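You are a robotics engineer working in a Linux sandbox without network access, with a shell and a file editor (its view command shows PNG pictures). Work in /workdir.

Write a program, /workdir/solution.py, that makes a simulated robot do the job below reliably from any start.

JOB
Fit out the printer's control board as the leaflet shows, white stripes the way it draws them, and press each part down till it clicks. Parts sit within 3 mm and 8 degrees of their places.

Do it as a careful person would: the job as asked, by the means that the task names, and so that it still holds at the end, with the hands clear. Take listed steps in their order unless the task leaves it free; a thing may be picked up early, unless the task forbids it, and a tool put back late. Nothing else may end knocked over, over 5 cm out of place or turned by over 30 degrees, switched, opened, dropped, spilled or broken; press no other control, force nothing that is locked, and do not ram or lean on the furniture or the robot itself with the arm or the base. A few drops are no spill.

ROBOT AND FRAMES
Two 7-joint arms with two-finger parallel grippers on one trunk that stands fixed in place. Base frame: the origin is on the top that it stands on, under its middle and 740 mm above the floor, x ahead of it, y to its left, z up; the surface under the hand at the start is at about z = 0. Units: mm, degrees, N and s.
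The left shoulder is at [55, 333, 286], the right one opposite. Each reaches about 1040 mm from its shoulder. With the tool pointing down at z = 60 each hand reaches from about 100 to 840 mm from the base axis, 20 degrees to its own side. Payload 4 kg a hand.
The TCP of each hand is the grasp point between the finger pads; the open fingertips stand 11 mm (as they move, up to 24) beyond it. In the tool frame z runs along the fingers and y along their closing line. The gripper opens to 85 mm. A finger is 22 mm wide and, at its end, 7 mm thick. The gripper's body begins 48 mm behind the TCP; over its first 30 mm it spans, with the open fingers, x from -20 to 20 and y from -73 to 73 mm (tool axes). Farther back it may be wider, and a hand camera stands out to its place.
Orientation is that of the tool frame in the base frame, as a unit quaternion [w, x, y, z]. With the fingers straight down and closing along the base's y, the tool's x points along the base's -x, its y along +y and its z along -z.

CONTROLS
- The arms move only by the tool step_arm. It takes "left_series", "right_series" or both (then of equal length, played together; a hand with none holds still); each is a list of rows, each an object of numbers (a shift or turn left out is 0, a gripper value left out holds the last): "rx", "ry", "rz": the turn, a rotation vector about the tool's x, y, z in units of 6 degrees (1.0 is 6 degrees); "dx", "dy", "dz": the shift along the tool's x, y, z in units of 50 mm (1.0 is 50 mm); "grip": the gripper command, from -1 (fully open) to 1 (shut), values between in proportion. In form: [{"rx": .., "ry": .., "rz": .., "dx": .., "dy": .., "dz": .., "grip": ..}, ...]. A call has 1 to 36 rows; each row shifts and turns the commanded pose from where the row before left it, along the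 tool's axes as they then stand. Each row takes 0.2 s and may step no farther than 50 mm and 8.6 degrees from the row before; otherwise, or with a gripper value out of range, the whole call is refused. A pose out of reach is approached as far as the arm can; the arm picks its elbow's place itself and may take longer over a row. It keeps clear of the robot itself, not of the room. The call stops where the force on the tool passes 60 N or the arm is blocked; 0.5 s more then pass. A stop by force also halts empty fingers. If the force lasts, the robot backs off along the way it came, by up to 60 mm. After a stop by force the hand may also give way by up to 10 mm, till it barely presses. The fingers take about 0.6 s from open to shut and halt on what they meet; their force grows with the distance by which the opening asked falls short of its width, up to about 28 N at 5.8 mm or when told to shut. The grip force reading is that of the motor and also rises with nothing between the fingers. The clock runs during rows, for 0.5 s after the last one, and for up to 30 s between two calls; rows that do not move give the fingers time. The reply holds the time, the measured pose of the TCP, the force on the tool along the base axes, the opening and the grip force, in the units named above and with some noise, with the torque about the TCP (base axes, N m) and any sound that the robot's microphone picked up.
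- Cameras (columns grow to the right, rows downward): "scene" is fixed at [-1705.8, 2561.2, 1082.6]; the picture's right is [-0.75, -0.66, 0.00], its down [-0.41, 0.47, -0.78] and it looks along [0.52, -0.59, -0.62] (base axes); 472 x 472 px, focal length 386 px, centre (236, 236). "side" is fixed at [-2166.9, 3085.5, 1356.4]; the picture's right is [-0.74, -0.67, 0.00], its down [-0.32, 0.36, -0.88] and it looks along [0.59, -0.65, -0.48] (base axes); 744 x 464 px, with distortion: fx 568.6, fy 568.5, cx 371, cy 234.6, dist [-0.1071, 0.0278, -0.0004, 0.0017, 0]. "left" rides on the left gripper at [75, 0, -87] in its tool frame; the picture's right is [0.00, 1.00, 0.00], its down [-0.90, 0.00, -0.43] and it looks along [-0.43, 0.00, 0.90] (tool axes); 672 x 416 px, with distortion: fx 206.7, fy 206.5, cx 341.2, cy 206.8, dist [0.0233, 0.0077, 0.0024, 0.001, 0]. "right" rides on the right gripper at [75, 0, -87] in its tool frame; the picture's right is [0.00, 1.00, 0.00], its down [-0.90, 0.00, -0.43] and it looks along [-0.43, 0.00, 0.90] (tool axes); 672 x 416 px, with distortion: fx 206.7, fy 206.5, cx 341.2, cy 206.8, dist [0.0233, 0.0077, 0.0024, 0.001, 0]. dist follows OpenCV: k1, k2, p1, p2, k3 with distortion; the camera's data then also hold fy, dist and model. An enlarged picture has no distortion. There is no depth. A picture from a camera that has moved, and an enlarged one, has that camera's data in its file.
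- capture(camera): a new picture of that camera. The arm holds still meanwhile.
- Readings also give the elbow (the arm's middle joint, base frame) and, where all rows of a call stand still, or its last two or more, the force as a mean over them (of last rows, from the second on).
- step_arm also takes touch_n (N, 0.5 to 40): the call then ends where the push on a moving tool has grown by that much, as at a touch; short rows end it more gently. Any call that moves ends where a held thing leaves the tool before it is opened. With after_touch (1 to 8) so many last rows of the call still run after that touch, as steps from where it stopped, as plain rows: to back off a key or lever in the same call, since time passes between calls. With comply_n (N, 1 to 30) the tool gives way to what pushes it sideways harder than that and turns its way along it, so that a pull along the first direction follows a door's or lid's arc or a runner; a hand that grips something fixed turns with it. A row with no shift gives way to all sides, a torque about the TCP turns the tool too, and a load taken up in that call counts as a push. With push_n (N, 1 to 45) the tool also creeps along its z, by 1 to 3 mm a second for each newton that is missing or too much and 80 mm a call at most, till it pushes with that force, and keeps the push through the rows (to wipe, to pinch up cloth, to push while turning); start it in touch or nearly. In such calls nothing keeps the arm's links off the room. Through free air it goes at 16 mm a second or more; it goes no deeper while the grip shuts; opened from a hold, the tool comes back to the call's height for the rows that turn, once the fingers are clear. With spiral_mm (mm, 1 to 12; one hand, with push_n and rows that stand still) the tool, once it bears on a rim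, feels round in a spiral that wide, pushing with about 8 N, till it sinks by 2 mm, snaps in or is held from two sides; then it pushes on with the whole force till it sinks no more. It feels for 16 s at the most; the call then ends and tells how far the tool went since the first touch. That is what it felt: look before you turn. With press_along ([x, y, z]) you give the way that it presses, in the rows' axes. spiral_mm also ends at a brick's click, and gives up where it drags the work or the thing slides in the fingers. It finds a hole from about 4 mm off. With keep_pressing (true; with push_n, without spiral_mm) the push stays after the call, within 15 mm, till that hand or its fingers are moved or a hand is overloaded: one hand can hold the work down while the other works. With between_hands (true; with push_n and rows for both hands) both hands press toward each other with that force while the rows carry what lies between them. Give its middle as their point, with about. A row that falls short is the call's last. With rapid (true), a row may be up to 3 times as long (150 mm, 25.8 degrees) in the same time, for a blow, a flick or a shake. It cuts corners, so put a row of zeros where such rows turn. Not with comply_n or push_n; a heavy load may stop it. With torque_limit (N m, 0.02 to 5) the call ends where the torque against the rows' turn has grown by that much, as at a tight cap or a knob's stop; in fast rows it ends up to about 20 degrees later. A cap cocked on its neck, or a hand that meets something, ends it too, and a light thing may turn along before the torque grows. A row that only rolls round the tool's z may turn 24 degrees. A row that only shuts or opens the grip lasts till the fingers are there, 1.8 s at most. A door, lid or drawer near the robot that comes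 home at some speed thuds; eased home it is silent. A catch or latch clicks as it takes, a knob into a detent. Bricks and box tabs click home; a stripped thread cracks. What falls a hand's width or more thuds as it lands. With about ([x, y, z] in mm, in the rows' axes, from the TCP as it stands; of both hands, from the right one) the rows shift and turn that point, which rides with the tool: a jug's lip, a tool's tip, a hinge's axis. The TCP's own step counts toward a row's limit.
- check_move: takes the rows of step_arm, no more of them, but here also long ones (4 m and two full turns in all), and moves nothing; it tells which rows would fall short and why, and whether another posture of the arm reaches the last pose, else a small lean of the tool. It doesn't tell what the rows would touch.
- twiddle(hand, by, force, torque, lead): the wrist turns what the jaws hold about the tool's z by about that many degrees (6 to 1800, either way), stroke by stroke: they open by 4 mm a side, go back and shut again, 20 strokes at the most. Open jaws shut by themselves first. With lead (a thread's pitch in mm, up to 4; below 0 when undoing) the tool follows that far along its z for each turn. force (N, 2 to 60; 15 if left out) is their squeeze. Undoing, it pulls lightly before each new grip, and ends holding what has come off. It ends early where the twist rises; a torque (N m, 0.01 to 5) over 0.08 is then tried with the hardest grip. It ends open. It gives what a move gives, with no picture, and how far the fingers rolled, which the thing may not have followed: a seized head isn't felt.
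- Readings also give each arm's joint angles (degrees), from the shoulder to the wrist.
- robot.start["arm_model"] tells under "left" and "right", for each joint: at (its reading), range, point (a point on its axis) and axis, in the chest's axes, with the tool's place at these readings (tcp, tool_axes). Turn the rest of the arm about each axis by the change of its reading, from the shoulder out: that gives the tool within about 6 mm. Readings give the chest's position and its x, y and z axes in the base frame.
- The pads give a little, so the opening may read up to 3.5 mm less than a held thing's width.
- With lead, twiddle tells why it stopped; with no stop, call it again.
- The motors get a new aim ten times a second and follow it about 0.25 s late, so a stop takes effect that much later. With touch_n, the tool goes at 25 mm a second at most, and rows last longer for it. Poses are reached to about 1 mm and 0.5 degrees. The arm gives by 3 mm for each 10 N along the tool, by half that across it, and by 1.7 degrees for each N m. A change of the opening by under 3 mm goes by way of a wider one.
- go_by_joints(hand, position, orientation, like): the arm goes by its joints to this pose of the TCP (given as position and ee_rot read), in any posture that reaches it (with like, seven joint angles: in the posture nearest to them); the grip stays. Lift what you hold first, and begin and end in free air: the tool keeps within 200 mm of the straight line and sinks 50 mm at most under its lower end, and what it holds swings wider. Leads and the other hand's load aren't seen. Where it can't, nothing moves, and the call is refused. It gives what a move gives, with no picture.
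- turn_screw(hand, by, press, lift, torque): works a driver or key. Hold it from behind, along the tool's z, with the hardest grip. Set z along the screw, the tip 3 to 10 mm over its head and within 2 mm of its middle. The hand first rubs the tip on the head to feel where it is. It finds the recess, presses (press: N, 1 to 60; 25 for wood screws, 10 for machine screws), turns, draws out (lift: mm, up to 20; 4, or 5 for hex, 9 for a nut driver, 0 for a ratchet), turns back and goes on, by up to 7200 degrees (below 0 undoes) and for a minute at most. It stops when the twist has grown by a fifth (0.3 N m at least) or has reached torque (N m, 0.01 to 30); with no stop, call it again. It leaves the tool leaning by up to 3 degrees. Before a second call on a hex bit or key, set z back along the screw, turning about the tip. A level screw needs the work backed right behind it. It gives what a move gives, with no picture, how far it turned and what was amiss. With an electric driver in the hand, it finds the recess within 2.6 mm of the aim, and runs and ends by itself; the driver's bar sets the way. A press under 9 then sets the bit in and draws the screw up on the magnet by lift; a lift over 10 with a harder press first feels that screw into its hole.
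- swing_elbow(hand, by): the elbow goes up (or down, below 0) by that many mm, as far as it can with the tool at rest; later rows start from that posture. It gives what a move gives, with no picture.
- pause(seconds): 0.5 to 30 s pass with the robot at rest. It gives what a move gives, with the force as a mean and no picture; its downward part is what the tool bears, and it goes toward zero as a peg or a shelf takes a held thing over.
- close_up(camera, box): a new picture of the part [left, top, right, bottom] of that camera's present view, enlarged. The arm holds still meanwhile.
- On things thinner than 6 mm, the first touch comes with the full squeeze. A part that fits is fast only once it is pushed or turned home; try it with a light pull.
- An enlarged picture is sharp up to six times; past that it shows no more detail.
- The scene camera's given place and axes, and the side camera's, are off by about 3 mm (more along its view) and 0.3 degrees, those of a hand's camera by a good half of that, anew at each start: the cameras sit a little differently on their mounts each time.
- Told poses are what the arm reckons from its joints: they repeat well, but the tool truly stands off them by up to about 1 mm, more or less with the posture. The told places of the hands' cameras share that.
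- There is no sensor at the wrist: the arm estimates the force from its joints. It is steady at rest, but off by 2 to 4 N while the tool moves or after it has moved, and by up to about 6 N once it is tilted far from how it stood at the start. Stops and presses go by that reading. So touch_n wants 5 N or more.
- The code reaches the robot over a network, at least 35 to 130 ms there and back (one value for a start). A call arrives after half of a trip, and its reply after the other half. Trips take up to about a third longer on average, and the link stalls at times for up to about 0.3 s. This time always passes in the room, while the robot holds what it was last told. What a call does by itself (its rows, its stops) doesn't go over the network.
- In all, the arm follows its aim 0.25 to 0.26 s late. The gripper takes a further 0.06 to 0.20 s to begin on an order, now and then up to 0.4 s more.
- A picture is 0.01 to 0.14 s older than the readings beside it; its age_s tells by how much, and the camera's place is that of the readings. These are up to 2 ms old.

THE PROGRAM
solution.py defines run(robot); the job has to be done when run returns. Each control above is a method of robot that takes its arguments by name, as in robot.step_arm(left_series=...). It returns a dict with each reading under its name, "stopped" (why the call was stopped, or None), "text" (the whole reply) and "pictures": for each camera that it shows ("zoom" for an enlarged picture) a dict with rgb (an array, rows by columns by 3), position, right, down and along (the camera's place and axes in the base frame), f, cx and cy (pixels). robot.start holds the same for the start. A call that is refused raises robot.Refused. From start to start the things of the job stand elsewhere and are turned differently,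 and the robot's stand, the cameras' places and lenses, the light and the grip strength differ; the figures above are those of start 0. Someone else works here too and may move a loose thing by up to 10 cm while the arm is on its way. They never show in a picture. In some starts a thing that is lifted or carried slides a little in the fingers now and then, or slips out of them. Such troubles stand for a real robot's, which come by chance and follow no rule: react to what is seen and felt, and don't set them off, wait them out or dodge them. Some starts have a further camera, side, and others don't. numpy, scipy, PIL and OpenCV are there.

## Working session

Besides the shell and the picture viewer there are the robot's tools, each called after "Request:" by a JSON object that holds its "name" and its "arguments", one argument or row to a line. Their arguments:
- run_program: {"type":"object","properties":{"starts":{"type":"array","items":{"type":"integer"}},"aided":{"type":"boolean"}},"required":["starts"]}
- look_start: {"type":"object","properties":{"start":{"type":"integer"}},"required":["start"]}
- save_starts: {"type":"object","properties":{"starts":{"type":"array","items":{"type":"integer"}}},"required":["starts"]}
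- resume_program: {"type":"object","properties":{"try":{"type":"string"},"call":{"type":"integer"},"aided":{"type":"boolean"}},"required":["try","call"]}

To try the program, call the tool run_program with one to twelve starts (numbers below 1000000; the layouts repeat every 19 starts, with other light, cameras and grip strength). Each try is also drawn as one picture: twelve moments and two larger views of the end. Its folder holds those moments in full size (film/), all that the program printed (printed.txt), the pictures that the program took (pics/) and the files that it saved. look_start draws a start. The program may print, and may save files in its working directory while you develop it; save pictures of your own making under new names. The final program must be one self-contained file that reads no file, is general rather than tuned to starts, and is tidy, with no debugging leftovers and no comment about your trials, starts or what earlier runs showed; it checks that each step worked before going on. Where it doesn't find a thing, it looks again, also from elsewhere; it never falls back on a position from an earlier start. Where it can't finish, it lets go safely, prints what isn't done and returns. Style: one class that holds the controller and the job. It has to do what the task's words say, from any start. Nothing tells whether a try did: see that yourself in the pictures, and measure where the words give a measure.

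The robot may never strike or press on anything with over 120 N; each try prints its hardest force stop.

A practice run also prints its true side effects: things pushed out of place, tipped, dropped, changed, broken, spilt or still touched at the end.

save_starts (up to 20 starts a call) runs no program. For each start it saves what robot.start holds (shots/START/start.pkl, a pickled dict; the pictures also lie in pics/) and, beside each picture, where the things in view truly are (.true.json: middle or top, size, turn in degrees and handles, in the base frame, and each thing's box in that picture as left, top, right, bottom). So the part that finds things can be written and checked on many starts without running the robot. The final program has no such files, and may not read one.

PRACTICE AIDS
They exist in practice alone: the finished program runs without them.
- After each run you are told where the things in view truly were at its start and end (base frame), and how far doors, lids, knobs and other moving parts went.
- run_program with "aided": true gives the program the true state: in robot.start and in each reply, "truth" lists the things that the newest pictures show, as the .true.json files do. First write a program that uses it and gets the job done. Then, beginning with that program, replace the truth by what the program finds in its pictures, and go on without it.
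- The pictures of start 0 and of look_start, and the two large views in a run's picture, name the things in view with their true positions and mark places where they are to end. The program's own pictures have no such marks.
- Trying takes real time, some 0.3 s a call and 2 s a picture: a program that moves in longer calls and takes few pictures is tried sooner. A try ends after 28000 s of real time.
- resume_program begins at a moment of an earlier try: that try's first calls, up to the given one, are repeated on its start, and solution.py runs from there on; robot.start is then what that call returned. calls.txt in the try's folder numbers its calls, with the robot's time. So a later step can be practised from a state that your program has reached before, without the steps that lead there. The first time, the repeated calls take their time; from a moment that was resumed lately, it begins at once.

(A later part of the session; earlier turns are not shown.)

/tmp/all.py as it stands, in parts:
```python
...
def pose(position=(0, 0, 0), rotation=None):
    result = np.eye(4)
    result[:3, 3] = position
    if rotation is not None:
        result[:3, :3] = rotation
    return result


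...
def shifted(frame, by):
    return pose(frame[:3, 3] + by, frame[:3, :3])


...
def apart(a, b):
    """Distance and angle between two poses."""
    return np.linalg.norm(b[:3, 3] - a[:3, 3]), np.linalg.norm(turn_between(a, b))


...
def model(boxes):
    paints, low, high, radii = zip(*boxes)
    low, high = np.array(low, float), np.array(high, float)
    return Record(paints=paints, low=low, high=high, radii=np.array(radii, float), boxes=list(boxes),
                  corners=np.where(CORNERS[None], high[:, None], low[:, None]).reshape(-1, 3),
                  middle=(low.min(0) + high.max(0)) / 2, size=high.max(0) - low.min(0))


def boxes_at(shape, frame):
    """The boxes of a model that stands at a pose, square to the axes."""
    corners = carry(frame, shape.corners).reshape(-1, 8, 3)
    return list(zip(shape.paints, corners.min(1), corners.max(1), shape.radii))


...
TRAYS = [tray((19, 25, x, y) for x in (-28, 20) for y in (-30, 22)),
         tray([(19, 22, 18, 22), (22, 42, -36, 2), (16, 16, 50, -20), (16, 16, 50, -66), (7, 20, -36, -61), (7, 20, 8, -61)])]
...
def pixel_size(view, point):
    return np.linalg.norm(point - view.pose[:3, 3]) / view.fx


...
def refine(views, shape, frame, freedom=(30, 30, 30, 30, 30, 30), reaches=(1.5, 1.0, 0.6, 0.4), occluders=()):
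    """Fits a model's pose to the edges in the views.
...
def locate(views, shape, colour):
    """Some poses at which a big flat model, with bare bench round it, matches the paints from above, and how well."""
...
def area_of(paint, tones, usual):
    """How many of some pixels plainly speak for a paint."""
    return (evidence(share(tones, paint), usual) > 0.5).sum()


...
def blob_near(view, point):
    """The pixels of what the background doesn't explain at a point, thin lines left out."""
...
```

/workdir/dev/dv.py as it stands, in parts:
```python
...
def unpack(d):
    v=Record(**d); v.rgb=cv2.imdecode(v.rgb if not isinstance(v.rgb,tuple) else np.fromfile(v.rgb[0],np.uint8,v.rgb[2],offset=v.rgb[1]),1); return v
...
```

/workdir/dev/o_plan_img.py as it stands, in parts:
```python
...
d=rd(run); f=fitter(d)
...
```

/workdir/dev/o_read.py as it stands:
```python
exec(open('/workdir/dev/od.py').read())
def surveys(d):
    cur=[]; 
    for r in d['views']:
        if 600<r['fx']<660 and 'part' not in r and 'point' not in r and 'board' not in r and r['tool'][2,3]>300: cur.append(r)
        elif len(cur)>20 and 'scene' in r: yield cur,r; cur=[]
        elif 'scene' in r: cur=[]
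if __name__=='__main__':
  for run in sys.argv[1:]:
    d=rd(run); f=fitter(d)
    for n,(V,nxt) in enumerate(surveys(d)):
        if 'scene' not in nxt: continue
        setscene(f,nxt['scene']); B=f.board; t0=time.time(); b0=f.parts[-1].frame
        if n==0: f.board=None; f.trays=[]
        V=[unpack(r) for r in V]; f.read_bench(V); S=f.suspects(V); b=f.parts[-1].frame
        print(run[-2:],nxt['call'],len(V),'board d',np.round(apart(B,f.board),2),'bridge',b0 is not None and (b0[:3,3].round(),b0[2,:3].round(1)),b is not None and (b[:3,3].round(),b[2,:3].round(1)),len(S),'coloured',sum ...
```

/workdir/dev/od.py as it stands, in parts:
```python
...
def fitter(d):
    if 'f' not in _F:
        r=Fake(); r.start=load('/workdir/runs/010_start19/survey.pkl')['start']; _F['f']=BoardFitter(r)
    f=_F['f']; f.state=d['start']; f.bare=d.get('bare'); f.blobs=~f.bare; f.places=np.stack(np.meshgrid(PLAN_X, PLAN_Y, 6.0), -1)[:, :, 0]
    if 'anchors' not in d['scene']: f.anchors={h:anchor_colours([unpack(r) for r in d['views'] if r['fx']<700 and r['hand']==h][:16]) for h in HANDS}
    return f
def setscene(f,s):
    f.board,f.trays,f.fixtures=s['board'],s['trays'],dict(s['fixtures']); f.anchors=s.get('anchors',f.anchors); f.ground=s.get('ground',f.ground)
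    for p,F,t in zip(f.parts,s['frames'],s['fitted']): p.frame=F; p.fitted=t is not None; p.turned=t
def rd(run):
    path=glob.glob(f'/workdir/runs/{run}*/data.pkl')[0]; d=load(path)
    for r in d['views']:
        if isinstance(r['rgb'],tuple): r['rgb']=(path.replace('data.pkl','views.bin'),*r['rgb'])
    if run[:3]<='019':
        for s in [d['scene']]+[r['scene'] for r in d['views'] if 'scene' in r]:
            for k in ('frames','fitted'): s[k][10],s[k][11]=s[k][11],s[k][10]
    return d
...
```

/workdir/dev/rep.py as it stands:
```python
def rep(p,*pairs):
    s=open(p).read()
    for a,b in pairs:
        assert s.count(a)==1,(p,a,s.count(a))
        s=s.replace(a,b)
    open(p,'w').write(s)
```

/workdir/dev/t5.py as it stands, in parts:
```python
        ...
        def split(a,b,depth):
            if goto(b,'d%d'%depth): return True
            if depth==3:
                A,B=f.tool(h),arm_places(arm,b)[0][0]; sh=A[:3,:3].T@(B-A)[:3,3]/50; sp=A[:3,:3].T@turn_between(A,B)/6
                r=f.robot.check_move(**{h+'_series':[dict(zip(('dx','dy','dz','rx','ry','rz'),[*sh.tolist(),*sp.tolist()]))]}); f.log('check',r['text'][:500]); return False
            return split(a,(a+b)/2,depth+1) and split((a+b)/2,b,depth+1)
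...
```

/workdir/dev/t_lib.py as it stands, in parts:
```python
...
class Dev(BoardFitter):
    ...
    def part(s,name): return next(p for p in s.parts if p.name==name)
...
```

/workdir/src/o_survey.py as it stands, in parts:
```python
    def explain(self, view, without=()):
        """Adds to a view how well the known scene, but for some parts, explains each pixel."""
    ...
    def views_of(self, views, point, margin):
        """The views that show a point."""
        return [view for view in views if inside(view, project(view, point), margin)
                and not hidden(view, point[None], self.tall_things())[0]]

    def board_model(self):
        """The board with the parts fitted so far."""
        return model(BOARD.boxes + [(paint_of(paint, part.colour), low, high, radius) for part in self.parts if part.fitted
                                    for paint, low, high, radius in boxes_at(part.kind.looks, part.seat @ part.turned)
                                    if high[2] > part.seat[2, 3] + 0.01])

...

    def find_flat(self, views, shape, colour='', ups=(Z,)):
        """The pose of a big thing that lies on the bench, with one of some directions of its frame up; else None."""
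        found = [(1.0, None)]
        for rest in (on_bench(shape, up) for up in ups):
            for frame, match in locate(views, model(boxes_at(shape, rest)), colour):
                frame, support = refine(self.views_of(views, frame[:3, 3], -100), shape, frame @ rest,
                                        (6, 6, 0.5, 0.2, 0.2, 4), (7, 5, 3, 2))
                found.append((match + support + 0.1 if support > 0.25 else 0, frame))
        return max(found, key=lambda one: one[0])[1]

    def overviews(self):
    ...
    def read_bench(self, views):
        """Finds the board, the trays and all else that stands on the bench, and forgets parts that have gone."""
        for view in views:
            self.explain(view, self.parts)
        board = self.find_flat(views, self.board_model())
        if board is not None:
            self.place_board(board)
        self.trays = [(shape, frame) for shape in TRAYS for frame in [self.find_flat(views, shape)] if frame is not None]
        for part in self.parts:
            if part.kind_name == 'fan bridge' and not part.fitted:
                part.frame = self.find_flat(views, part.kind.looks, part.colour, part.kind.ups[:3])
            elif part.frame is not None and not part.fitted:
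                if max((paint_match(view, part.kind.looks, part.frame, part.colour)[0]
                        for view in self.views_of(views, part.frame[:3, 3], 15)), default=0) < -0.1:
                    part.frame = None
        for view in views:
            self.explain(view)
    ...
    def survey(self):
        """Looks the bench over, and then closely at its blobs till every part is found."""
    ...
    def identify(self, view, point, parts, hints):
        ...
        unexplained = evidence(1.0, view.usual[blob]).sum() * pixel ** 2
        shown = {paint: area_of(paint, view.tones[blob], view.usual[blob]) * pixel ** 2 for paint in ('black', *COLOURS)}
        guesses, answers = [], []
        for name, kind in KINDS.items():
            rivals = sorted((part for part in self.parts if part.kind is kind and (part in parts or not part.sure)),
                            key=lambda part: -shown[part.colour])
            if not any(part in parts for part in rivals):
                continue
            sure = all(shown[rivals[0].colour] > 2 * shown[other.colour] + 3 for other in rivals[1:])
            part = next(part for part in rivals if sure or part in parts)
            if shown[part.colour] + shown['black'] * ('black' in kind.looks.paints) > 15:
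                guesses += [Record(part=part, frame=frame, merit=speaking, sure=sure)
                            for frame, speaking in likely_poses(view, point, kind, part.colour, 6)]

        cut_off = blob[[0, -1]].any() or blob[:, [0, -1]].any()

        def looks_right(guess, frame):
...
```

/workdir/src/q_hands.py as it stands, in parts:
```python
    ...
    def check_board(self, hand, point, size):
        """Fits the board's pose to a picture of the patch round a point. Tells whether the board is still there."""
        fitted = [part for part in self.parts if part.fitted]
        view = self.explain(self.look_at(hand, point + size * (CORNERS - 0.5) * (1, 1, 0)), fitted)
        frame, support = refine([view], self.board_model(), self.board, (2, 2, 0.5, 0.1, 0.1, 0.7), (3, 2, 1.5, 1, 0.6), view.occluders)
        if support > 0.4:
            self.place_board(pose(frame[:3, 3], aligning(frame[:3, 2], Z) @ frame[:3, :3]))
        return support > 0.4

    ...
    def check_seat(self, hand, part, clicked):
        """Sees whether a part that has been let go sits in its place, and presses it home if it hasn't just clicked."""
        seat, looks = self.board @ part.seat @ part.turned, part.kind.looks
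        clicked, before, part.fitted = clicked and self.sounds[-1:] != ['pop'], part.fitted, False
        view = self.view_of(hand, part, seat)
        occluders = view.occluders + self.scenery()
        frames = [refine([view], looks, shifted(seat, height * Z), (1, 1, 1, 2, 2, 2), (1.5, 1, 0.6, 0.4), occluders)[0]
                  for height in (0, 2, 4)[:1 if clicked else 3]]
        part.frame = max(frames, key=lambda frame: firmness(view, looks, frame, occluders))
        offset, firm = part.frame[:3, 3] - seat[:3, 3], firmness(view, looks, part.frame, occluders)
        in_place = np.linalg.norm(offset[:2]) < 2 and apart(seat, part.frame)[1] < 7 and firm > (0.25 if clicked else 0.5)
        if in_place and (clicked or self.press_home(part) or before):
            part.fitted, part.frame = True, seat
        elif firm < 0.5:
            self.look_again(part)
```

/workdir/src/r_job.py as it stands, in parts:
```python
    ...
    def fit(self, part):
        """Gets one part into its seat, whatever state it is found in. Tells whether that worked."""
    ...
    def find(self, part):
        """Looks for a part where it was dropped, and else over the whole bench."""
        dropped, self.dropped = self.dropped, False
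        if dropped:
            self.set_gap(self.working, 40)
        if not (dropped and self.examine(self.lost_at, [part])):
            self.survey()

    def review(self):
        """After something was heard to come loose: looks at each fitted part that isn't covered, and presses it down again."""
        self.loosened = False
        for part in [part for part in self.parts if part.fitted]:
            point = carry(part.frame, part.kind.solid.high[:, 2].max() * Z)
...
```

```bash
cd /workdir; python3 - <<'E'
exec(open('/workdir/dev/rep.py').read())
rep('src/o_survey.py',
('''    def find_flat(self, views, shape, colour='', ups=(Z,)):
        """The pose of a big thing that lies on the bench, with one of some directions of its frame up; else None."""
        found = [(1.0, None)]
        for rest in (on_bench(shape, up) for up in ups):
            for frame, match in locate(views, model(boxes_at(shape, rest)), colour):
                frame, support = refine(self.views_of(views, frame[:3, 3], -100), shape, frame @ rest,
                                        (6, 6, 0.5, 0.2, 0.2, 4), (7, 5, 3, 2))
                found.append((match + support + 0.1 if support > 0.25 else 0, frame))
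        return max(found, key=lambda one: one[0])[1]
''','''    def flat_finds(self, views, shapes, colour='', ups=(Z,)):
        """Where big things may lie on the bench, with one of some directions of their frames up: models and poses, the best first."""
        found = []
        for shape, up in itertools.product(shapes, ups):
            rest = on_bench(shape, up)
            for frame, match in locate(views, model(boxes_at(shape, rest)), colour):
                frame, support = refine(self.views_of(views, frame[:3, 3], -100), shape, frame @ rest,
                                        (6, 6, 0.5, 0.2, 0.2, 4), (7, 5, 3, 2))
                if support > max(0.2, 0.9 - match):
                    found.append((2 * match + support, shape, frame))
        return [(shape, frame) for _, shape, frame in sorted(found, key=lambda one: -one[0])]

    def find_flat(self, views, shape, colour='', ups=(Z,)):
        """The likeliest pose of one big thing on the bench, or None."""
        return next((frame for _, frame in self.flat_finds(views, [shape], colour, ups)), None)
'''),
('''        for view in views:
            self.explain(view, self.parts)
        board =''','''        self.fixtures.pop('tall', None)
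        for view in views:
            self.explain(view, self.parts)
        board ='''),
('''        self.trays = [(shape, frame) for shape in TRAYS for frame in [self.find_flat(views, shape)] if frame is not None]
''','''        self.trays = []
        for shape, frame in self.flat_finds(views, TRAYS):
            if all(shape is not other and apart(frame, place)[0] > 120 for other, place in self.trays):
                self.trays.append((shape, frame))
'''),
('''> 2 * shown[other.colour] + 3 for''','''> 2 * shown[other.colour] + 45 for'''),
)
rep('src/q_hands.py',
('''        frame, support = refine([view], self.board_model(), self.board, (2, 2, 0.5, 0.1, 0.1, 0.7), (3, 2, 1.5, 1, 0.6), view.occluders)
        if support > 0.4:
''','''        fits = []
        for offset in (0 * X, X, -X, Y, -Y):
            fits.append(refine([view], self.board_model(), self.board @ pose(2.5 * offset), (2, 2, 0.5, 0.1, 0.1, 0.7),
                               (3, 2, 1.5, 1, 0.6), view.occluders))
            if fits[0][1] > 0.68:
                break
        frame, support = max(fits, key=lambda fit: fit[1])
        if support > 0.4:
'''),
('''        frames = [refine([view], looks, shifted(seat, height * Z), (1, 1, 1, 2, 2, 2), (1.5, 1, 0.6, 0.4), occluders)[0]
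                  for height in (0, 2, 4)[:1 if clicked else 3]]
''','''        starts = [seat, part.frame] if clicked else [shifted(seat, height * Z) for height in (0, 2, 4)]
        frames = [refine([view], looks, start, (1, 1, 1, 2, 2, 2), (1.5, 1, 0.6, 0.4), occluders)[0] for start in starts]
'''),
('''        in_place = np.linalg.norm(offset[:2]) < 2 and apart(seat, part.frame)[1] < 7 and firm > (0.25 if clicked else 0.5)
''','''        slack, enough = (3.5, 0.25) if clicked else (2, 0.5)
        in_place = np.linalg.norm(offset[:2]) < slack and apart(seat, part.frame)[1] < 7 and firm > enough
'''))
rep('src/r_job.py',
('''        """Looks for a part where it was dropped, and else over the whole bench."""
''','''        """Looks for a part where it was dropped, and else over the whole bench. If in vain, it may have been mistaken for another."""
'''),
('''            self.survey()

    def review''','''            self.survey()
        for other in self.parts:
            if part.frame is None and other.kind is part.kind and not other.fitted:
                other.sure = False

    def review'''))
E
cat src/p_plan.py; sed -n 60,302p src/m_motion.py
```

```text
    # -------------------------------------------------------------- choosing a hold

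    @staticmethod
    def way_out(tools):
        """The direction in which open fingers come to and leave a part: between the vertical and their own."""
        closing = tools[..., :3, 1]
        return unit(unit(Z - closing[..., 2:] * closing) - tools[..., :3, 2])

    def backed_off(self, tools, distance):
        tools = tools.copy()
        tools[..., :3, 3] += distance * self.way_out(tools)
        return tools

    def finger_costs(self, tools, widths, obstacles, play=PLAY):
        """For tool poses at a part, what their lean and lack of room cost; inf where the hand doesn't fit."""
        lean = np.degrees(np.arccos(np.clip(-tools[:, 2, 2], -1, 1)))
        costs = np.where(lean < MOST_LEAN, np.square(lean / 55), np.inf)
        for width, distance in itertools.product(np.unique(widths), (0, 8, 20, HOVER)):
            some = np.flatnonzero(np.isfinite(costs) & (widths == width))
            room = clearance(self.hand_bodies(self.backed_off(tools[some], distance), width, play), obstacles, 2.5)
            costs[some] += np.where(room < 0.4, np.inf, 0.1 * np.square(2.5 - room))
        return costs

    def arm_costs(self, hand, tools, obstacles):
        """For tool poses at a part, how awkward the arm is there and just above; inf where it can't be."""
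        costs, parked = np.zeros(len(tools)), self.parked_arm(OTHER[hand])
        for places in (tools, self.backed_off(tools, HOVER)):
            options, awkward = postures(self.arms[hand], places)
            best = options[np.arange(len(tools)), awkward.argmin(1)]
            room = np.minimum(clearance(self.links(hand, best), together([obstacles, parked])),
                              clearance(self.hand_bodies(places, 40), parked) - 5)
            costs = np.maximum(costs, np.where(room < 0, np.inf, awkward.min(1)))
        return costs

    def brushing(self, part, frame):
        """For each grasp of a part that stands at a pose: inf where the hand would meet the part itself on its way in."""
        ways, own = part.kind.grasps, solids(part.kind.solid, frame, 0.0)
        tools, costs = frame @ ways.tools, np.zeros(len(ways.tools))
        for width, distance in itertools.product(np.unique(ways.widths), (4, 9, 16, 26)):
            some = np.flatnonzero((ways.widths == width) & ~ways.fitting & (tools[:, 2, 2] < 0))
            bodies = solids(hand_model(width, PLAY), self.backed_off(tools[some], distance), 0.0)
            costs[some[clearance(bodies, own, 1.0) < -0.1]] = np.inf
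        return costs

    def reach_costs(self, part, frame, *gone):
        """The cost of each grasp of a part that stands at a pose, were some others gone: a row for each hand."""
        ways, obstacles = part.kind.grasps, self.obstacles(without=[part, *gone])
        tools = frame @ ways.tools
        costs = np.tile(self.finger_costs(tools, ways.widths, obstacles) + self.brushing(part, frame), (len(HANDS), 1))
        some = np.flatnonzero(np.isfinite(costs[0]))
        for row, hand in zip(costs, HANDS) if len(some) else ():
            row[some] += self.arm_costs(hand, tools[some], obstacles)
        return costs

    def free_spots(self, part, near):
        """Some places on the bare bench with room for a part, those near a point and the board first."""
        radius = np.linalg.norm(part.kind.solid.size) / 2 + 12
        room = np.minimum(ndimage.distance_transform_edt(self.bare & ~self.blobs) * CELL - radius,
                          ndimage.distance_transform_edt(self.ground) * CELL - radius - 30)
        spots = (self.places * (1, 1, 0))[::8, ::8][room[::8, ::8] > 0]
        patch = model([box('', 1.6 * radius, 1.6 * radius, 9, 30)])
        spots = spots[clearance(solids(patch, [pose(spot) for spot in spots], 0.0), self.obstacles(without=[part])) > 7.9]
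        chosen = []
        for spot in sorted(spots, key=lambda spot: np.linalg.norm(spot - near) + np.linalg.norm(spot - self.board[:3, 3])):
            if len(chosen) < 20 and all(np.linalg.norm(spot - other) > 70 for other in chosen):
                chosen.append(spot)
        return np.reshape(chosen, (-1, 3))

    def stages(self, part, near):
        """Poses on the bench at which a part may be set down: each with its own cost and that of each grasp there."""
        ways, spots, yaws = part.kind.grasps, self.free_spots(part, near), range(0, 360, 30)
        if not len(spots):
            return []
        axes = np.array([turn(Z, yaw) @ DOWN @ turn(Y, lean) for yaw in yaws for lean in range(-60, 61, 15)])
        tools = np.array([pose(spot + 14 * Z - rotation @ (0, 0, 18), rotation) for spot in spots for rotation in axes])
        bench = self.fixtures.pop('bench')
        obstacles, self.fixtures['bench'] = self.obstacles(without=[part]), bench
        room = np.minimum(*(clearance(self.hand_bodies(self.backed_off(tools, distance), ways.widths.max(), PLAY),
                                      obstacles, 20.0) for distance in (0, HOVER)))
        table = np.array([self.arm_costs(hand, tools, obstacles) + np.where(room < 8, np.inf, 1 - room / 20) for hand in HANDS])
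        table = table.reshape(len(HANDS), len(spots), len(axes)).transpose(1, 0, 2).astype(np.float32)
        far = (np.linalg.norm(spots - near, axis=1) + np.linalg.norm(spots - self.board[:3, 3], axis=1)) / 500
        found = []
        for rest, wobble in part.kind.rests:
            fingers = self.finger_costs(rest @ ways.tools, ways.widths, solids(bench.shape, pose(), bench.margin)) + self.brushing(part, rest)
            some = np.flatnonzero(np.isfinite(fingers))
            for yaw in yaws if len(some) else ():
                frame = pose(rotation=turn(Z, yaw)) @ rest
                nearest = ((frame @ ways.tools[some])[:, :3, :3].reshape(-1, 9) @ axes.reshape(-1, 9).T).argmax(1)
                found.append(Record(frames=np.array([shifted(frame, spot) for spot in spots]), own=wobble + far, grasps=some,
                                    costs=table[..., nearest] + fingers[some].astype(np.float32)))
        return found

    def plan(self, part, first, near, seat=True):
        """The best next move of a part, or None. first is what each grasp costs to begin with.

        A move goes to the part's seat, if seat and the leaflet's order allow it, or else to the bench,
        where the part is turned over or taken anew.
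        """
        ways, seat = part.kind.grasps, seat and all(other.fitted for other in self.parts if other.step < part.step)
        seated = np.array([self.reach_costs(part, self.board @ part.seat @ same) for same in part.kind.turns])
        seated[..., ~ways.fitting] = np.inf
        onward = seated.min(0) + ways.costs
        first = first + np.where(part.shunned < 9, part.shunned, np.inf) + [[0.4 * (hand != self.working)] for hand in HANDS]
        penalty, now = STAGE_COST * (1 + part.staged / 2), onward + (0 if seat else np.inf)
        targets = np.zeros((*first.shape, 4, 4))
        if not (first + now).min() < (first + ways.costs).min() + onward.min() + penalty:
            for stage in 3 * self.stages(part, near):
                worth = (stage.costs + onward[:, stage.grasps]).min((1, 2)) + stage.own + penalty
                total = stage.costs + worth[:, None, None] + ways.costs[stage.grasps]
                rows, columns = np.nonzero(total.min(0) < now[:, stage.grasps])
                now[rows, stage.grasps[columns]] = total.min(0)[rows, columns]
                targets[rows, stage.grasps[columns]] = stage.frames[total.argmin(0)[rows, columns]]
                onward = np.minimum(onward, now)
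        row, grasp = np.unravel_index((first + now).argmin(), first.shape)
        move = Record(hand=HANDS[row], grasp=grasp, cost=(first + now)[row, grasp],
                      stage=targets[row, grasp] if targets[row, grasp].any() else None,
                      turned=part.kind.turns[seated[:, row, grasp].argmin()])
        return move if np.isfinite(move.cost) else None

    @staticmethod
    def shun(part, hand, tool):
        """Makes grasps of a part that are turned like this tool pose (in the part's frame) dearer for a hand."""
        alike = np.einsum('nij,ij->n', part.kind.grasps.tools[:, :3, :3], tool[:3, :3]) > 2.8
        part.shunned = part.shunned + np.outer([2.0 * (one == hand) + 0.5 for one in HANDS], alike)

            self.loosened |= line.startswith('heard') and 'pop' in line
        return reply

    def tool(self, hand):
        w, x, y, z = self.state[hand + '_ee_rot']
        return pose(self.state[hand + '_position'], Rotation.from_quat((x, y, z, w)).as_matrix())

    def joints(self, hand):
        return np.array(self.state[hand + '_joint angles'], float)

    def gap(self, hand):
        return self.state[hand + '_finger_gap']

    def force(self, hand):
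        return np.array(self.state[hand + '_contact_force'], float)

    @staticmethod
    def view_from(picture):
        axes = Rotation.from_matrix(np.transpose([picture['right'], picture['down'], picture['along']])).as_matrix()
        return Record(rgb=np.array(picture['rgb'], np.uint8), pose=pose(picture['position'], axes),
                      fx=picture['f'], fy=picture.get('fy', picture['f']),
                      cx=picture['cx'] - 0.5, cy=picture['cy'] - 0.5, dist=picture.get('dist'))

    def camera(self, hand, tool):
        """The whole view that a hand's camera has at a tool pose."""
        return Record(**{**vars(self.lens[hand]), 'pose': tool @ self.mount[hand]})

    def zoom(self, hand, window):
        """An enlarged picture of a part of the camera's view."""
        reply = self.heed(self.robot.close_up(camera=hand, box=[int(round(edge)) for edge in window]))
        view = self.view_from(reply['pictures']['zoom'])
        view.tool = pose(self.state[hand + '_position'], view.pose[:3, :3] @ self.mount[hand][:3, :3].T)
        view.hand, view.gap = hand, self.gap(hand)
        view.pose = view.tool @ self.mount[hand]
        return view

    def look_at(self, hand, points):
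        """The largest picture that holds all of these points."""
        camera = self.camera(hand, self.tool(hand))
        size = np.array(camera.rgb.shape[1::-1], float)
        pixels = project(camera, points)
        half = size / 2 * np.clip((np.ptp(pixels, axis=0) / size).max(), 1 / 6, 1)
        centre = np.clip((pixels.min(0) + pixels.max(0)) / 2, half, size - half)
        return self.zoom(hand, [*(centre - half), *(centre + half)])

    # -------------------------------------------------------------- keeping clear

    def links(self, hand, angles):
        _, elbows, wrists = arm_places(self.arms[hand], angles)
        return together([rods(elbows, wrists, 42, 10), rods(0.6 * self.arms[hand].shoulder + 0.4 * elbows, elbows, 45, 10)])

    def arm_bodies(self, hand, angles, gap):
        return together([self.hand_bodies(arm_places(self.arms[hand], angles)[0], gap), self.links(hand, angles)])

    @staticmethod
    def hand_bodies(tools, gap, play=0.0):
        shape = hand_model(gap, play)
        return solids(shape, tools, [HAND_MARGINS[paint] for paint in shape.paints])

    def scenery(self):
        """The trays and the board, each with its pose."""
        return self.trays + ([] if self.board is None else [(BOARD, self.board)])

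    def obstacles(self, without=(), idle=None):
        """All that stands in the way, but for some parts; with idle, also that arm as it stands."""
        groups = [solids(thing.shape, thing.frame, thing.margin) for thing in self.fixtures.values()]
        groups += [solids(shape, frame, 0.3) for shape, frame in self.scenery()]
        for part in self.parts:
            if part.frame is not None and part not in without:
                groups.append(solids(part.kind.solid, part.frame, 0.5 if part.fitted else 1.5))
        return together(groups + [self.idle_arm(idle, self.joints(idle))] if idle else groups)

    def idle_arm(self, hand, angles):
        *arm, margins = self.arm_bodies(hand, angles, self.gap(hand))
        return *arm, margins + 25

    def parked_arm(self, hand):
        options, awkward = postures(self.arms[hand], pose(self.parking_place(hand), DOWN))
        return self.idle_arm(hand, options[0, awkward.argmin()])

    def room(self, hand, angles, obstacles):
        """The room that an arm and its load have in each of some postures."""
        bodies, load = self.arm_bodies(hand, angles, self.gap(hand)), self.held[hand]
        if load:
            bodies = together([bodies, solids(load.part.kind.solid, arm_places(self.arms[hand], angles)[0] @ load.hold, 2.0)])
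        return clearance(bodies, obstacles, 14.0)

    def passable(self, hand, start, goal, obstacles):
        """Whether a joint move keeps clear of everything, allowing for tight spots at its two ends."""
        room = self.room(hand, np.linspace(start, goal, 2 + int(abs(goal - start) @ JOINT_SWEEPS / 1.5)), obstacles)
        ramp = 0.7 * np.arange(len(room)) - 1.5
        return (room >= np.minimum(12.0, np.minimum(room[0] + ramp, room[-1] + ramp[::-1]))).all()

    def waypoints(self, hand, start, goal):
        """Postures through which a way round may lead: above and behind the straight one, and some at random."""
        arm, found = self.arms[hand], []
        for angles in np.linspace(start, goal, 5):
            tool = arm_places(arm, angles)[0][0]
            inward = unit((arm.shoulder - tool[:3, 3]) * (1, 1, 0))
            options, awkward = postures(arm, [
                pose(tool[:3, 3] + lift * Z + pull * inward, rotation) for lift in (30, 70, 140, 220, 320) for pull in (-80, 0, 80, 180)
                for rotation in (tool[:3, :3], aligning(tool[:3, 2], -Z) @ tool[:3, :3])])
            distance = np.where(np.isfinite(awkward), abs(options - angles).sum(2), np.inf)
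            found += list(options[np.arange(len(options)), distance.argmin(1)][np.isfinite(distance.min(1))])
        scatter = np.linspace(start, goal, 150) + self.random.normal(size=(150, 7)) * (25, 25, 12, 25, 30, 30, 50)
        return np.vstack([*found, scatter.clip(arm.limits[:, 0] + 10, arm.limits[:, 1] - 10)])

    def find_route(self, hand, goal):
        """Postures that lead clear of everything from the present one to goal, or None."""
        start, obstacles = self.joints(hand), self.obstacles(idle=OTHER[hand])
        if self.passable(hand, start, goal, obstacles):
            return [start, goal]
        nodes = self.waypoints(hand, start, goal)
        room = self.room(hand, nodes, obstacles)
        nodes, tight = np.vstack([start, goal, nodes[room > 8]]), np.append([0, 0], 14 - room[room > 8])
        lengths = abs(nodes[:, None] - nodes) @ JOINT_SWEEPS + 12 + 3 * (tight[:, None] + tight)
        checked = set()
        while len(checked) < 400:
            before = dijkstra(lengths, indices=1, return_predecessors=True)[1]
            if before[0] < 0:
                break
            route = [0]
            while route[-1] != 1:
                route.append(before[route[-1]])
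            for a, b in [leg for leg in zip(route, route[1:]) if leg not in checked]:
                checked.add((a, b))
                if not self.passable(hand, nodes[a], nodes[b], obstacles):
                    lengths[a, b] = lengths[b, a] = 0
                    for near, far in ((a, b), (b, a)):
                        lengths[near] += 20 * (lengths[near] > 0) * (abs(nodes - nodes[far]) @ JOINT_SWEEPS < 25)
                        lengths[:, near] = lengths[near]
                    break
            else:
                return list(nodes[route])
        return None

    def hops(self, hand, start, goal):
        """Cuts a joint move into pieces over which the tool keeps near its straight line."""
        places = arm_places(self.arms[hand], np.linspace(start, goal, 17))[0][:, :3, 3]
        stray = np.linalg.norm(places - np.linspace(places[0], places[-1], 17), axis=1).max()
        if stray < 120 and places[:, 2].min() > min(places[0, 2], places[-1, 2]) - 25:
            return [goal]
        return self.hops(hand, start, (start + goal) / 2) + self.hops(hand, (start + goal) / 2, goal)

    # -------------------------------------------------------------- moving

    def travel(self, hand, target):
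        """Takes the tool through free air to a pose, in a good posture. Tells whether it got there."""
        arm = self.arms[hand]
        options, awkward = postures(arm, target)
        cost = awkward[0] + abs(options[0] - self.joints(hand)).max(1) / 120
        cost[clearance(self.arm_bodies(hand, options[0], self.gap(hand)), self.obstacles(idle=OTHER[hand])) < -1] = np.inf
        for choice in np.argsort(cost)[:min(3, np.isfinite(cost).sum())]:
            route = self.find_route(hand, options[0, choice])
            if route is None:
                continue
            stops = [stop for a, b in zip(route, route[1:]) if abs(b - a).max() > 1 for stop in self.hops(hand, a, b)]
            tools = [arm_places(arm, stop)[0][0] for stop in stops[:-1]] + [target]
            try:
                return all(self.go_in_pieces(hand, tool, stop) for tool, stop in zip(tools, stops or [route[-1]]))
            except self.robot.Refused:
                continue
        return False

    def go(self, hand, target, like):
        x, y, z, w = Rotation.from_matrix(target[:3, :3]).as_quat().tolist()
        self.state = self.heed(self.robot.go_by_joints(hand=hand, position=target[:3, 3].tolist(),
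                                                       orientation=[w, x, y, z], like=like.tolist()))
        return self.arrived(hand, target)

    def go_warily(self, hand, target, like):
        """Goes by joints; where the hand meets something, it goes back and keeps off that place from then on."""
        before, posture = self.tool(hand), self.joints(hand)
        if self.go(hand, target, like):
            return True
        if 'force' in str(self.state['stopped']) or 'blocked' in str(self.state['stopped']):
            place = self.tool(hand)
            self.go(hand, before, posture)
            if apart(place, before)[0] > 60:
                self.fixtures[f'met {len(self.fixtures)}'] = fixture(hand_model(self.gap(hand)).boxes, 0.0, place)
        return False

    def go_in_pieces(self, hand, target, like, halvings=3):
        """Goes by joints, in two halves where the robot refuses the whole move."""
        try:
            return self.go_warily(hand, target, like)
        except self.robot.Refused:
            if not halvings:
                raise
        middle = (self.joints(hand) + like) / 2
        return (self.go_in_pieces(hand, arm_places(self.arms[hand], middle)[0][0], middle, halvings - 1)
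                and self.go_in_pieces(hand, target, like, halvings - 1))

    def arrived(self, hand, target):
        """Keeps track of the pose that the arm is aiming for, and tells whether the move ran through."""
        distance, turned = apart(target, self.tool(hand))
        through = not self.state['stopped'] and distance < 4 + np.linalg.norm(self.force(hand)) and turned < 8
        self.aim[hand] = target if through else self.tool(hand)
        return through

    def slide(self, hand, target, pace=20.0, **stops):
        """Moves the tool straight to a pose, pace mm a row. Tells whether it got there."""
        start = self.aim[hand]
        distance, turned = apart(start, target)
        count = max(1, math.ceil(distance / pace), math.ceil(turned / 6))
        spin = start[:3, :3].T @ turn_between(start, target) / count
        rows = []
        for k in range(count):
            axes = start[:3, :3] @ Rotation.from_rotvec(k * spin, degrees=True).as_matrix()
            shift = axes.T @ (target[:3, 3] - start[:3, 3]) / count
            rows.append(dict(zip(('dx', 'dy', 'dz', 'rx', 'ry', 'rz'), [*(shift / 50).tolist(), *(spin / 6).tolist()])))
        for first in range(0, count, 36):
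            self.state = self.heed(self.robot.step_arm(**{hand + '_series': rows[first:first + 36]}, **stops))
            if self.state['stopped']:
                break
        return self.arrived(hand, target)

    def set_gap(self, hand, gap):
        grip = float(np.clip(1 - 2 * gap / WIDE_OPEN, -1, 1))
        self.state = self.heed(self.robot.step_arm(**{hand + '_series': [{'grip': grip}]}))

    def parking_place(self, hand):
        return self.arms[hand].shoulder * (1, 1, 0) + (0, SIDE[hand] * 290, 330)

    def park(self, hand):
        """Takes an arm out to its own side, where the other has the bench to itself."""
        place = self.parking_place(hand)
        if np.linalg.norm(self.tool(hand)[:3, 3] - place) < 30:
            return
        targets = [pose(place, turn(Z, yaw) @ DOWN) for yaw in range(0, 360, 30)]
        options, awkward = postures(self.arms[hand], targets)
        cost = (awkward + abs(options - self.joints(hand)).sum(2) / 100).min(1)
        for _ in range(3):
            if any(self.travel(hand, targets[k]) for k in np.argsort(cost)[:3]):
                break
            self.slide(hand, self.backed_off(self.aim[hand], 60), 10, touch_n=10)

    def use(self, hand):
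        """Makes way for a hand."""
        if self.working != hand:
            self.park(OTHER[hand])
            self.working = hand
```

```bash
cd /workdir; cat dev/o_ident.py; cat dev/dv.py | head -12; cat dev/build.sh; cat dev/z_run.py; cat dev/t_drop.py
```

```text
exec(open('/workdir/dev/od.py').read())
import time
for a in sys.argv[1:]:
    run,calls=a.split(':'); d=rd(run); f=fitter(d); P={p.name:p for p in f.parts}
    for r in d['views']:
        if 'answers' in r and (calls=='all' or str(r['call']) in calls.split(',')):
            setscene(f,r['scene']); parts=[P[n] for n in r['parts']]
            for p in f.parts: p.last=None
            v=f.explain(unpack(r),parts); t0=time.time(); A=f.identify(v,r["point"],parts,[]); o=r['answers'][0] if r['answers'] else None
            a=A[0] if A else None
            ds=lambda n,F,m:'%s %s up%s m%.2f'%(n,carry(F,P[n].kind.looks.middle).round(1),F[2,:3].round(2),m)
            same=(a is None or a.merit<.45) and (o is None or o[2]<.45) or (a and o and a.part.name==o[0] and apart(a.frame,o[1])[0]<1 and min(apart(a.frame@t,o[1])[1] for t in a.part.kind.turns)<4 and abs(a.merit-o[2])<.05)
            if calls!='all' or not same: print(run[-2:],r['call'],'WAS',o and ds(*o),'NOW',a and ds(a.part.name,a.frame,a.merit),'%.1fs'%(time.time()-t0),flush=True)
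import sys,pickle,glob,time; sys.path.insert(0,'/workdir/dev')
from mont import mont
open('/tmp/all.py','w').write(''.join(open(_f).read() for _f in sorted(glob.glob('/workdir/src/[a-z]_*.py')))); exec(compile(open('/tmp/all.py').read(),'/tmp/all.py','exec'))
np.set_printoptions(precision=2,suppress=True,linewidth=170)
def load(f): return pickle.load(open(f,'rb'))
def mkview(p):
    R=Rotation.from_matrix(np.array([p['right'],p['down'],p['along']]).T).as_matrix()
    return Record(rgb=p['rgb'],pose=pose(p['position'],R),fx=p['f'],fy=p.get('fy',p['f']),cx=p['cx']-.5,cy=p['cy']-.5,dist=p.get('dist'))
def draw(view,items,occ=(),size=None,pad=25,gain=1.3):
    im=np.clip(view.rgb[:,:,::-1]*float(gain),0,255).astype(np.uint8); k=2
    im=cv2.resize(im,None,fx=k,fy=k,interpolation=cv2.INTER_CUBIC); Q=[]
    for shape,frame in items:
#!/bin/bash
# build.sh [dev files...]  -> solution.py
cd /workdir; cat src/[a-z]_*.py > solution.py; for f in "$@"; do cat dev/$f >> solution.py; done; python3 -m py_compile solution.py && python3 -c "import solution" && echo BUILT


def run(robot):
    fitter = BoardFitter(robot)
    for stage in (fitter.work, fitter.clear_up):
        try:
            stage()
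        except Exception as trouble:
            print(f'Had to break off: {trouble!r}')
    left = [part.name for part in fitter.parts if not part.fitted]
    print('Not fitted: ' + ', '.join(left) + '.' if left else 'All parts are fitted and have clicked.')
# practice only: lets some parts fall, to exercise the recovery
RATE=0.14
def _ins(s,hand,turned):
    L=s.held[hand]; p=L.part
    if not hasattr(s,'rng'): s.rng=np.random.default_rng(int(abs(s.robot.start['right_position'][0]*10+s.robot.start['left_position'][1]*1000)))
    if not hasattr(p,'tested'):
        p.tested=True; big=p.kind_name=='fan bridge'
        if s.rng.random()<(0.9 if big else RATE):
            spot=(s.rng.uniform(-85,85),s.rng.uniform(-60,50),p.seat[2,3]+s.rng.uniform(40,60)+30*big)
            T=s.board@pose(spot)@turned@inverse(L.hold)
            if s.rng.random()<0.5: T[:2,3]+=s.rng.uniform(0.2,0.9)*(s.tool(hand)-T)[:2,3]; T[2,3]+=s.rng.uniform(0,40)
            if s.travel(hand,T):
                s.log('TESTDROP',p.name,np.round(spot),T[:3,3].round()); s.set_gap(hand,L.width+25); s.slide(hand,shifted(s.aim[hand],10*Z)); s.set_gap(hand,0); return
    BoardFitter.insert(s,hand,turned)
Dev.insert=_ins
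_use=Dev.use
def _capped(s,hand):
    if time.time()-s.t0>3000: raise RuntimeError('time cap')
    _use(s,hand)
Dev.use=_capped
```

```bash
cd /workdir; cat > dev/o_sure.py <<'E'
exec(open('/workdir/dev/od.py').read())
for a in sys.argv[1:]:
    run,lim=a.split(':'); d=rd(run); f=fitter(d); P={p.name:p for p in f.parts}; o=[]
    for r in d['views']:
        if r.get('answers') and r['call']<=int(lim) and r['answers'][0][2]>0.43:
            setscene(f,r['scene']); v=f.explain(unpack(r),[P[n] for n in r['parts']]); blob=blob_near(v,r['point']); px=pixel_size(v,r['point'])
            k=P[r['answers'][0][0]].kind; sh=sorted(((area_of(p.colour,v.tones[blob],v.usual[blob])*px**2,p.colour) for p in f.parts if p.kind is k),reverse=True)
            if len(sh)>1: o.append('%s:%s%.0f/%.0f%s'%(r['answers'][0][0].split()[-1][:3],sh[0][1][:3],sh[0][0],sh[1][0],'' if sh[0][0]>2*sh[1][0]+45 else '!'))
    print(run[-3:],' '.join(o),flush=True)
E
(python3 dev/o_sure.py 030_start161:140 030_start154:110 030_start157:110 030_start158:90 030_start159:110 > /tmp/a.txt & python3 dev/o_sure.py 030_start160:110 030_start162:110 030_start164:110 029_start155:110 029_start156:110 > /tmp/b.txt; wait); cat /tmp/a.txt /tmp/b.txt; python3 dev/o_plan_img.py 030_start158:0 | cut -c1-300 | tail -1
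```

```text
161 sin:ora218/11 dri:red19/18! dri:ora28/12! sin:pur170/0 dri:pur310/0 dri:gre324/0 sin:gre269/0 plu:gre291/0 sin:red182/0 fus:blu215/0 fus:red194/0 plu:gre239/0 dri:ora344/1 dri:ora331/1
154 sin:gre265/0 dri:ora296/0 sin:red259/0 dri:pur314/0 plu:gre307/0 fus:red223/0 fus:blu175/0 plu:gre366/0 sin:ora234/26 sin:pur220/0 dri:red339/1 dri:gre341/0
157 dri:pur326/0 dri:red34/0! sin:gre200/0 dri:gre321/0 sin:pur250/0 dri:ora323/0 sin:ora247/17 sin:red230/0 fus:blu200/0 plu:gre362/0 plu:gre300/0 fus:red204/0
158 dri:red332/1 sin:ora247/34 sin:gre234/0 sin:pur213/0 plu:gre333/35 sin:red260/0 plu:gre359/0 fus:red195/0 fus:blu201/0
159 dri:ora18/1! dri:red339/0 sin:ora259/21 dri:pur334/0 sin:red240/0 dri:gre19/0! sin:pur232/0 sin:gre223/0 plu:gre367/0 plu:gre344/0 fus:red214/0 fus:blu196/0
160 sin:gre261/0 dri:red324/0 sin:ora254/19 sin:pur252/0 dri:gre340/0 dri:ora353/0 sin:red223/0 dri:pur308/0 plu:gre379/0 fus:blu201/0 plu:gre285/8 fus:red228/0
162 sin:pur226/0 dri:red332/13 sin:gre223/0 sin:red221/0 sin:ora242/11 dri:gre335/0 fus:red217/0 dri:ora347/0 dri:pur342/0 plu:gre331/21 fus:blu218/0 plu:gre332/0
164 dri:pur330/0 sin:pur250/0 sin:red223/17 dri:red373/5 fus:blu206/0 dri:gre328/0 sin:ora229/24 plu:gre325/0 fus:red226/0 plu:gre318/48 dri:ora329/0 sin:gre272/0
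155 sin:ora243/16 sin:pur247/0 sin:red246/33 dri:gre10/0! sin:gre263/0 dri:pur328/0 dri:ora320/3 plu:gre295/5 plu:gre258/0 fus:blu206/0 fus:red214/0
156 sin:pur239/0 dri:ora327/0 sin:gre195/0 sin:red216/0 dri:red348/0 sin:ora215/14 dri:gre323/0 dri:pur309/0 plu:gre360/0 fus:red231/0 fus:blu163/0 plu:gre349/0
[(array([ 327., -142.,   -0.]), array([160., 230.,  13.])), (array([329., 337.,   0.]), array([160., 230.,  13.]))]
```

```bash
cd /workdir; cat > dev/t_cap.py <<'E'
_use=Dev.use
def _capped(s,hand):
    if time.time()-s.t0>2900: raise RuntimeError('time cap')
    _use(s,hand)
Dev.use=_capped
E
dev/build.sh t_lib.py t4.py t_cap.py
```

```text
BUILT
```

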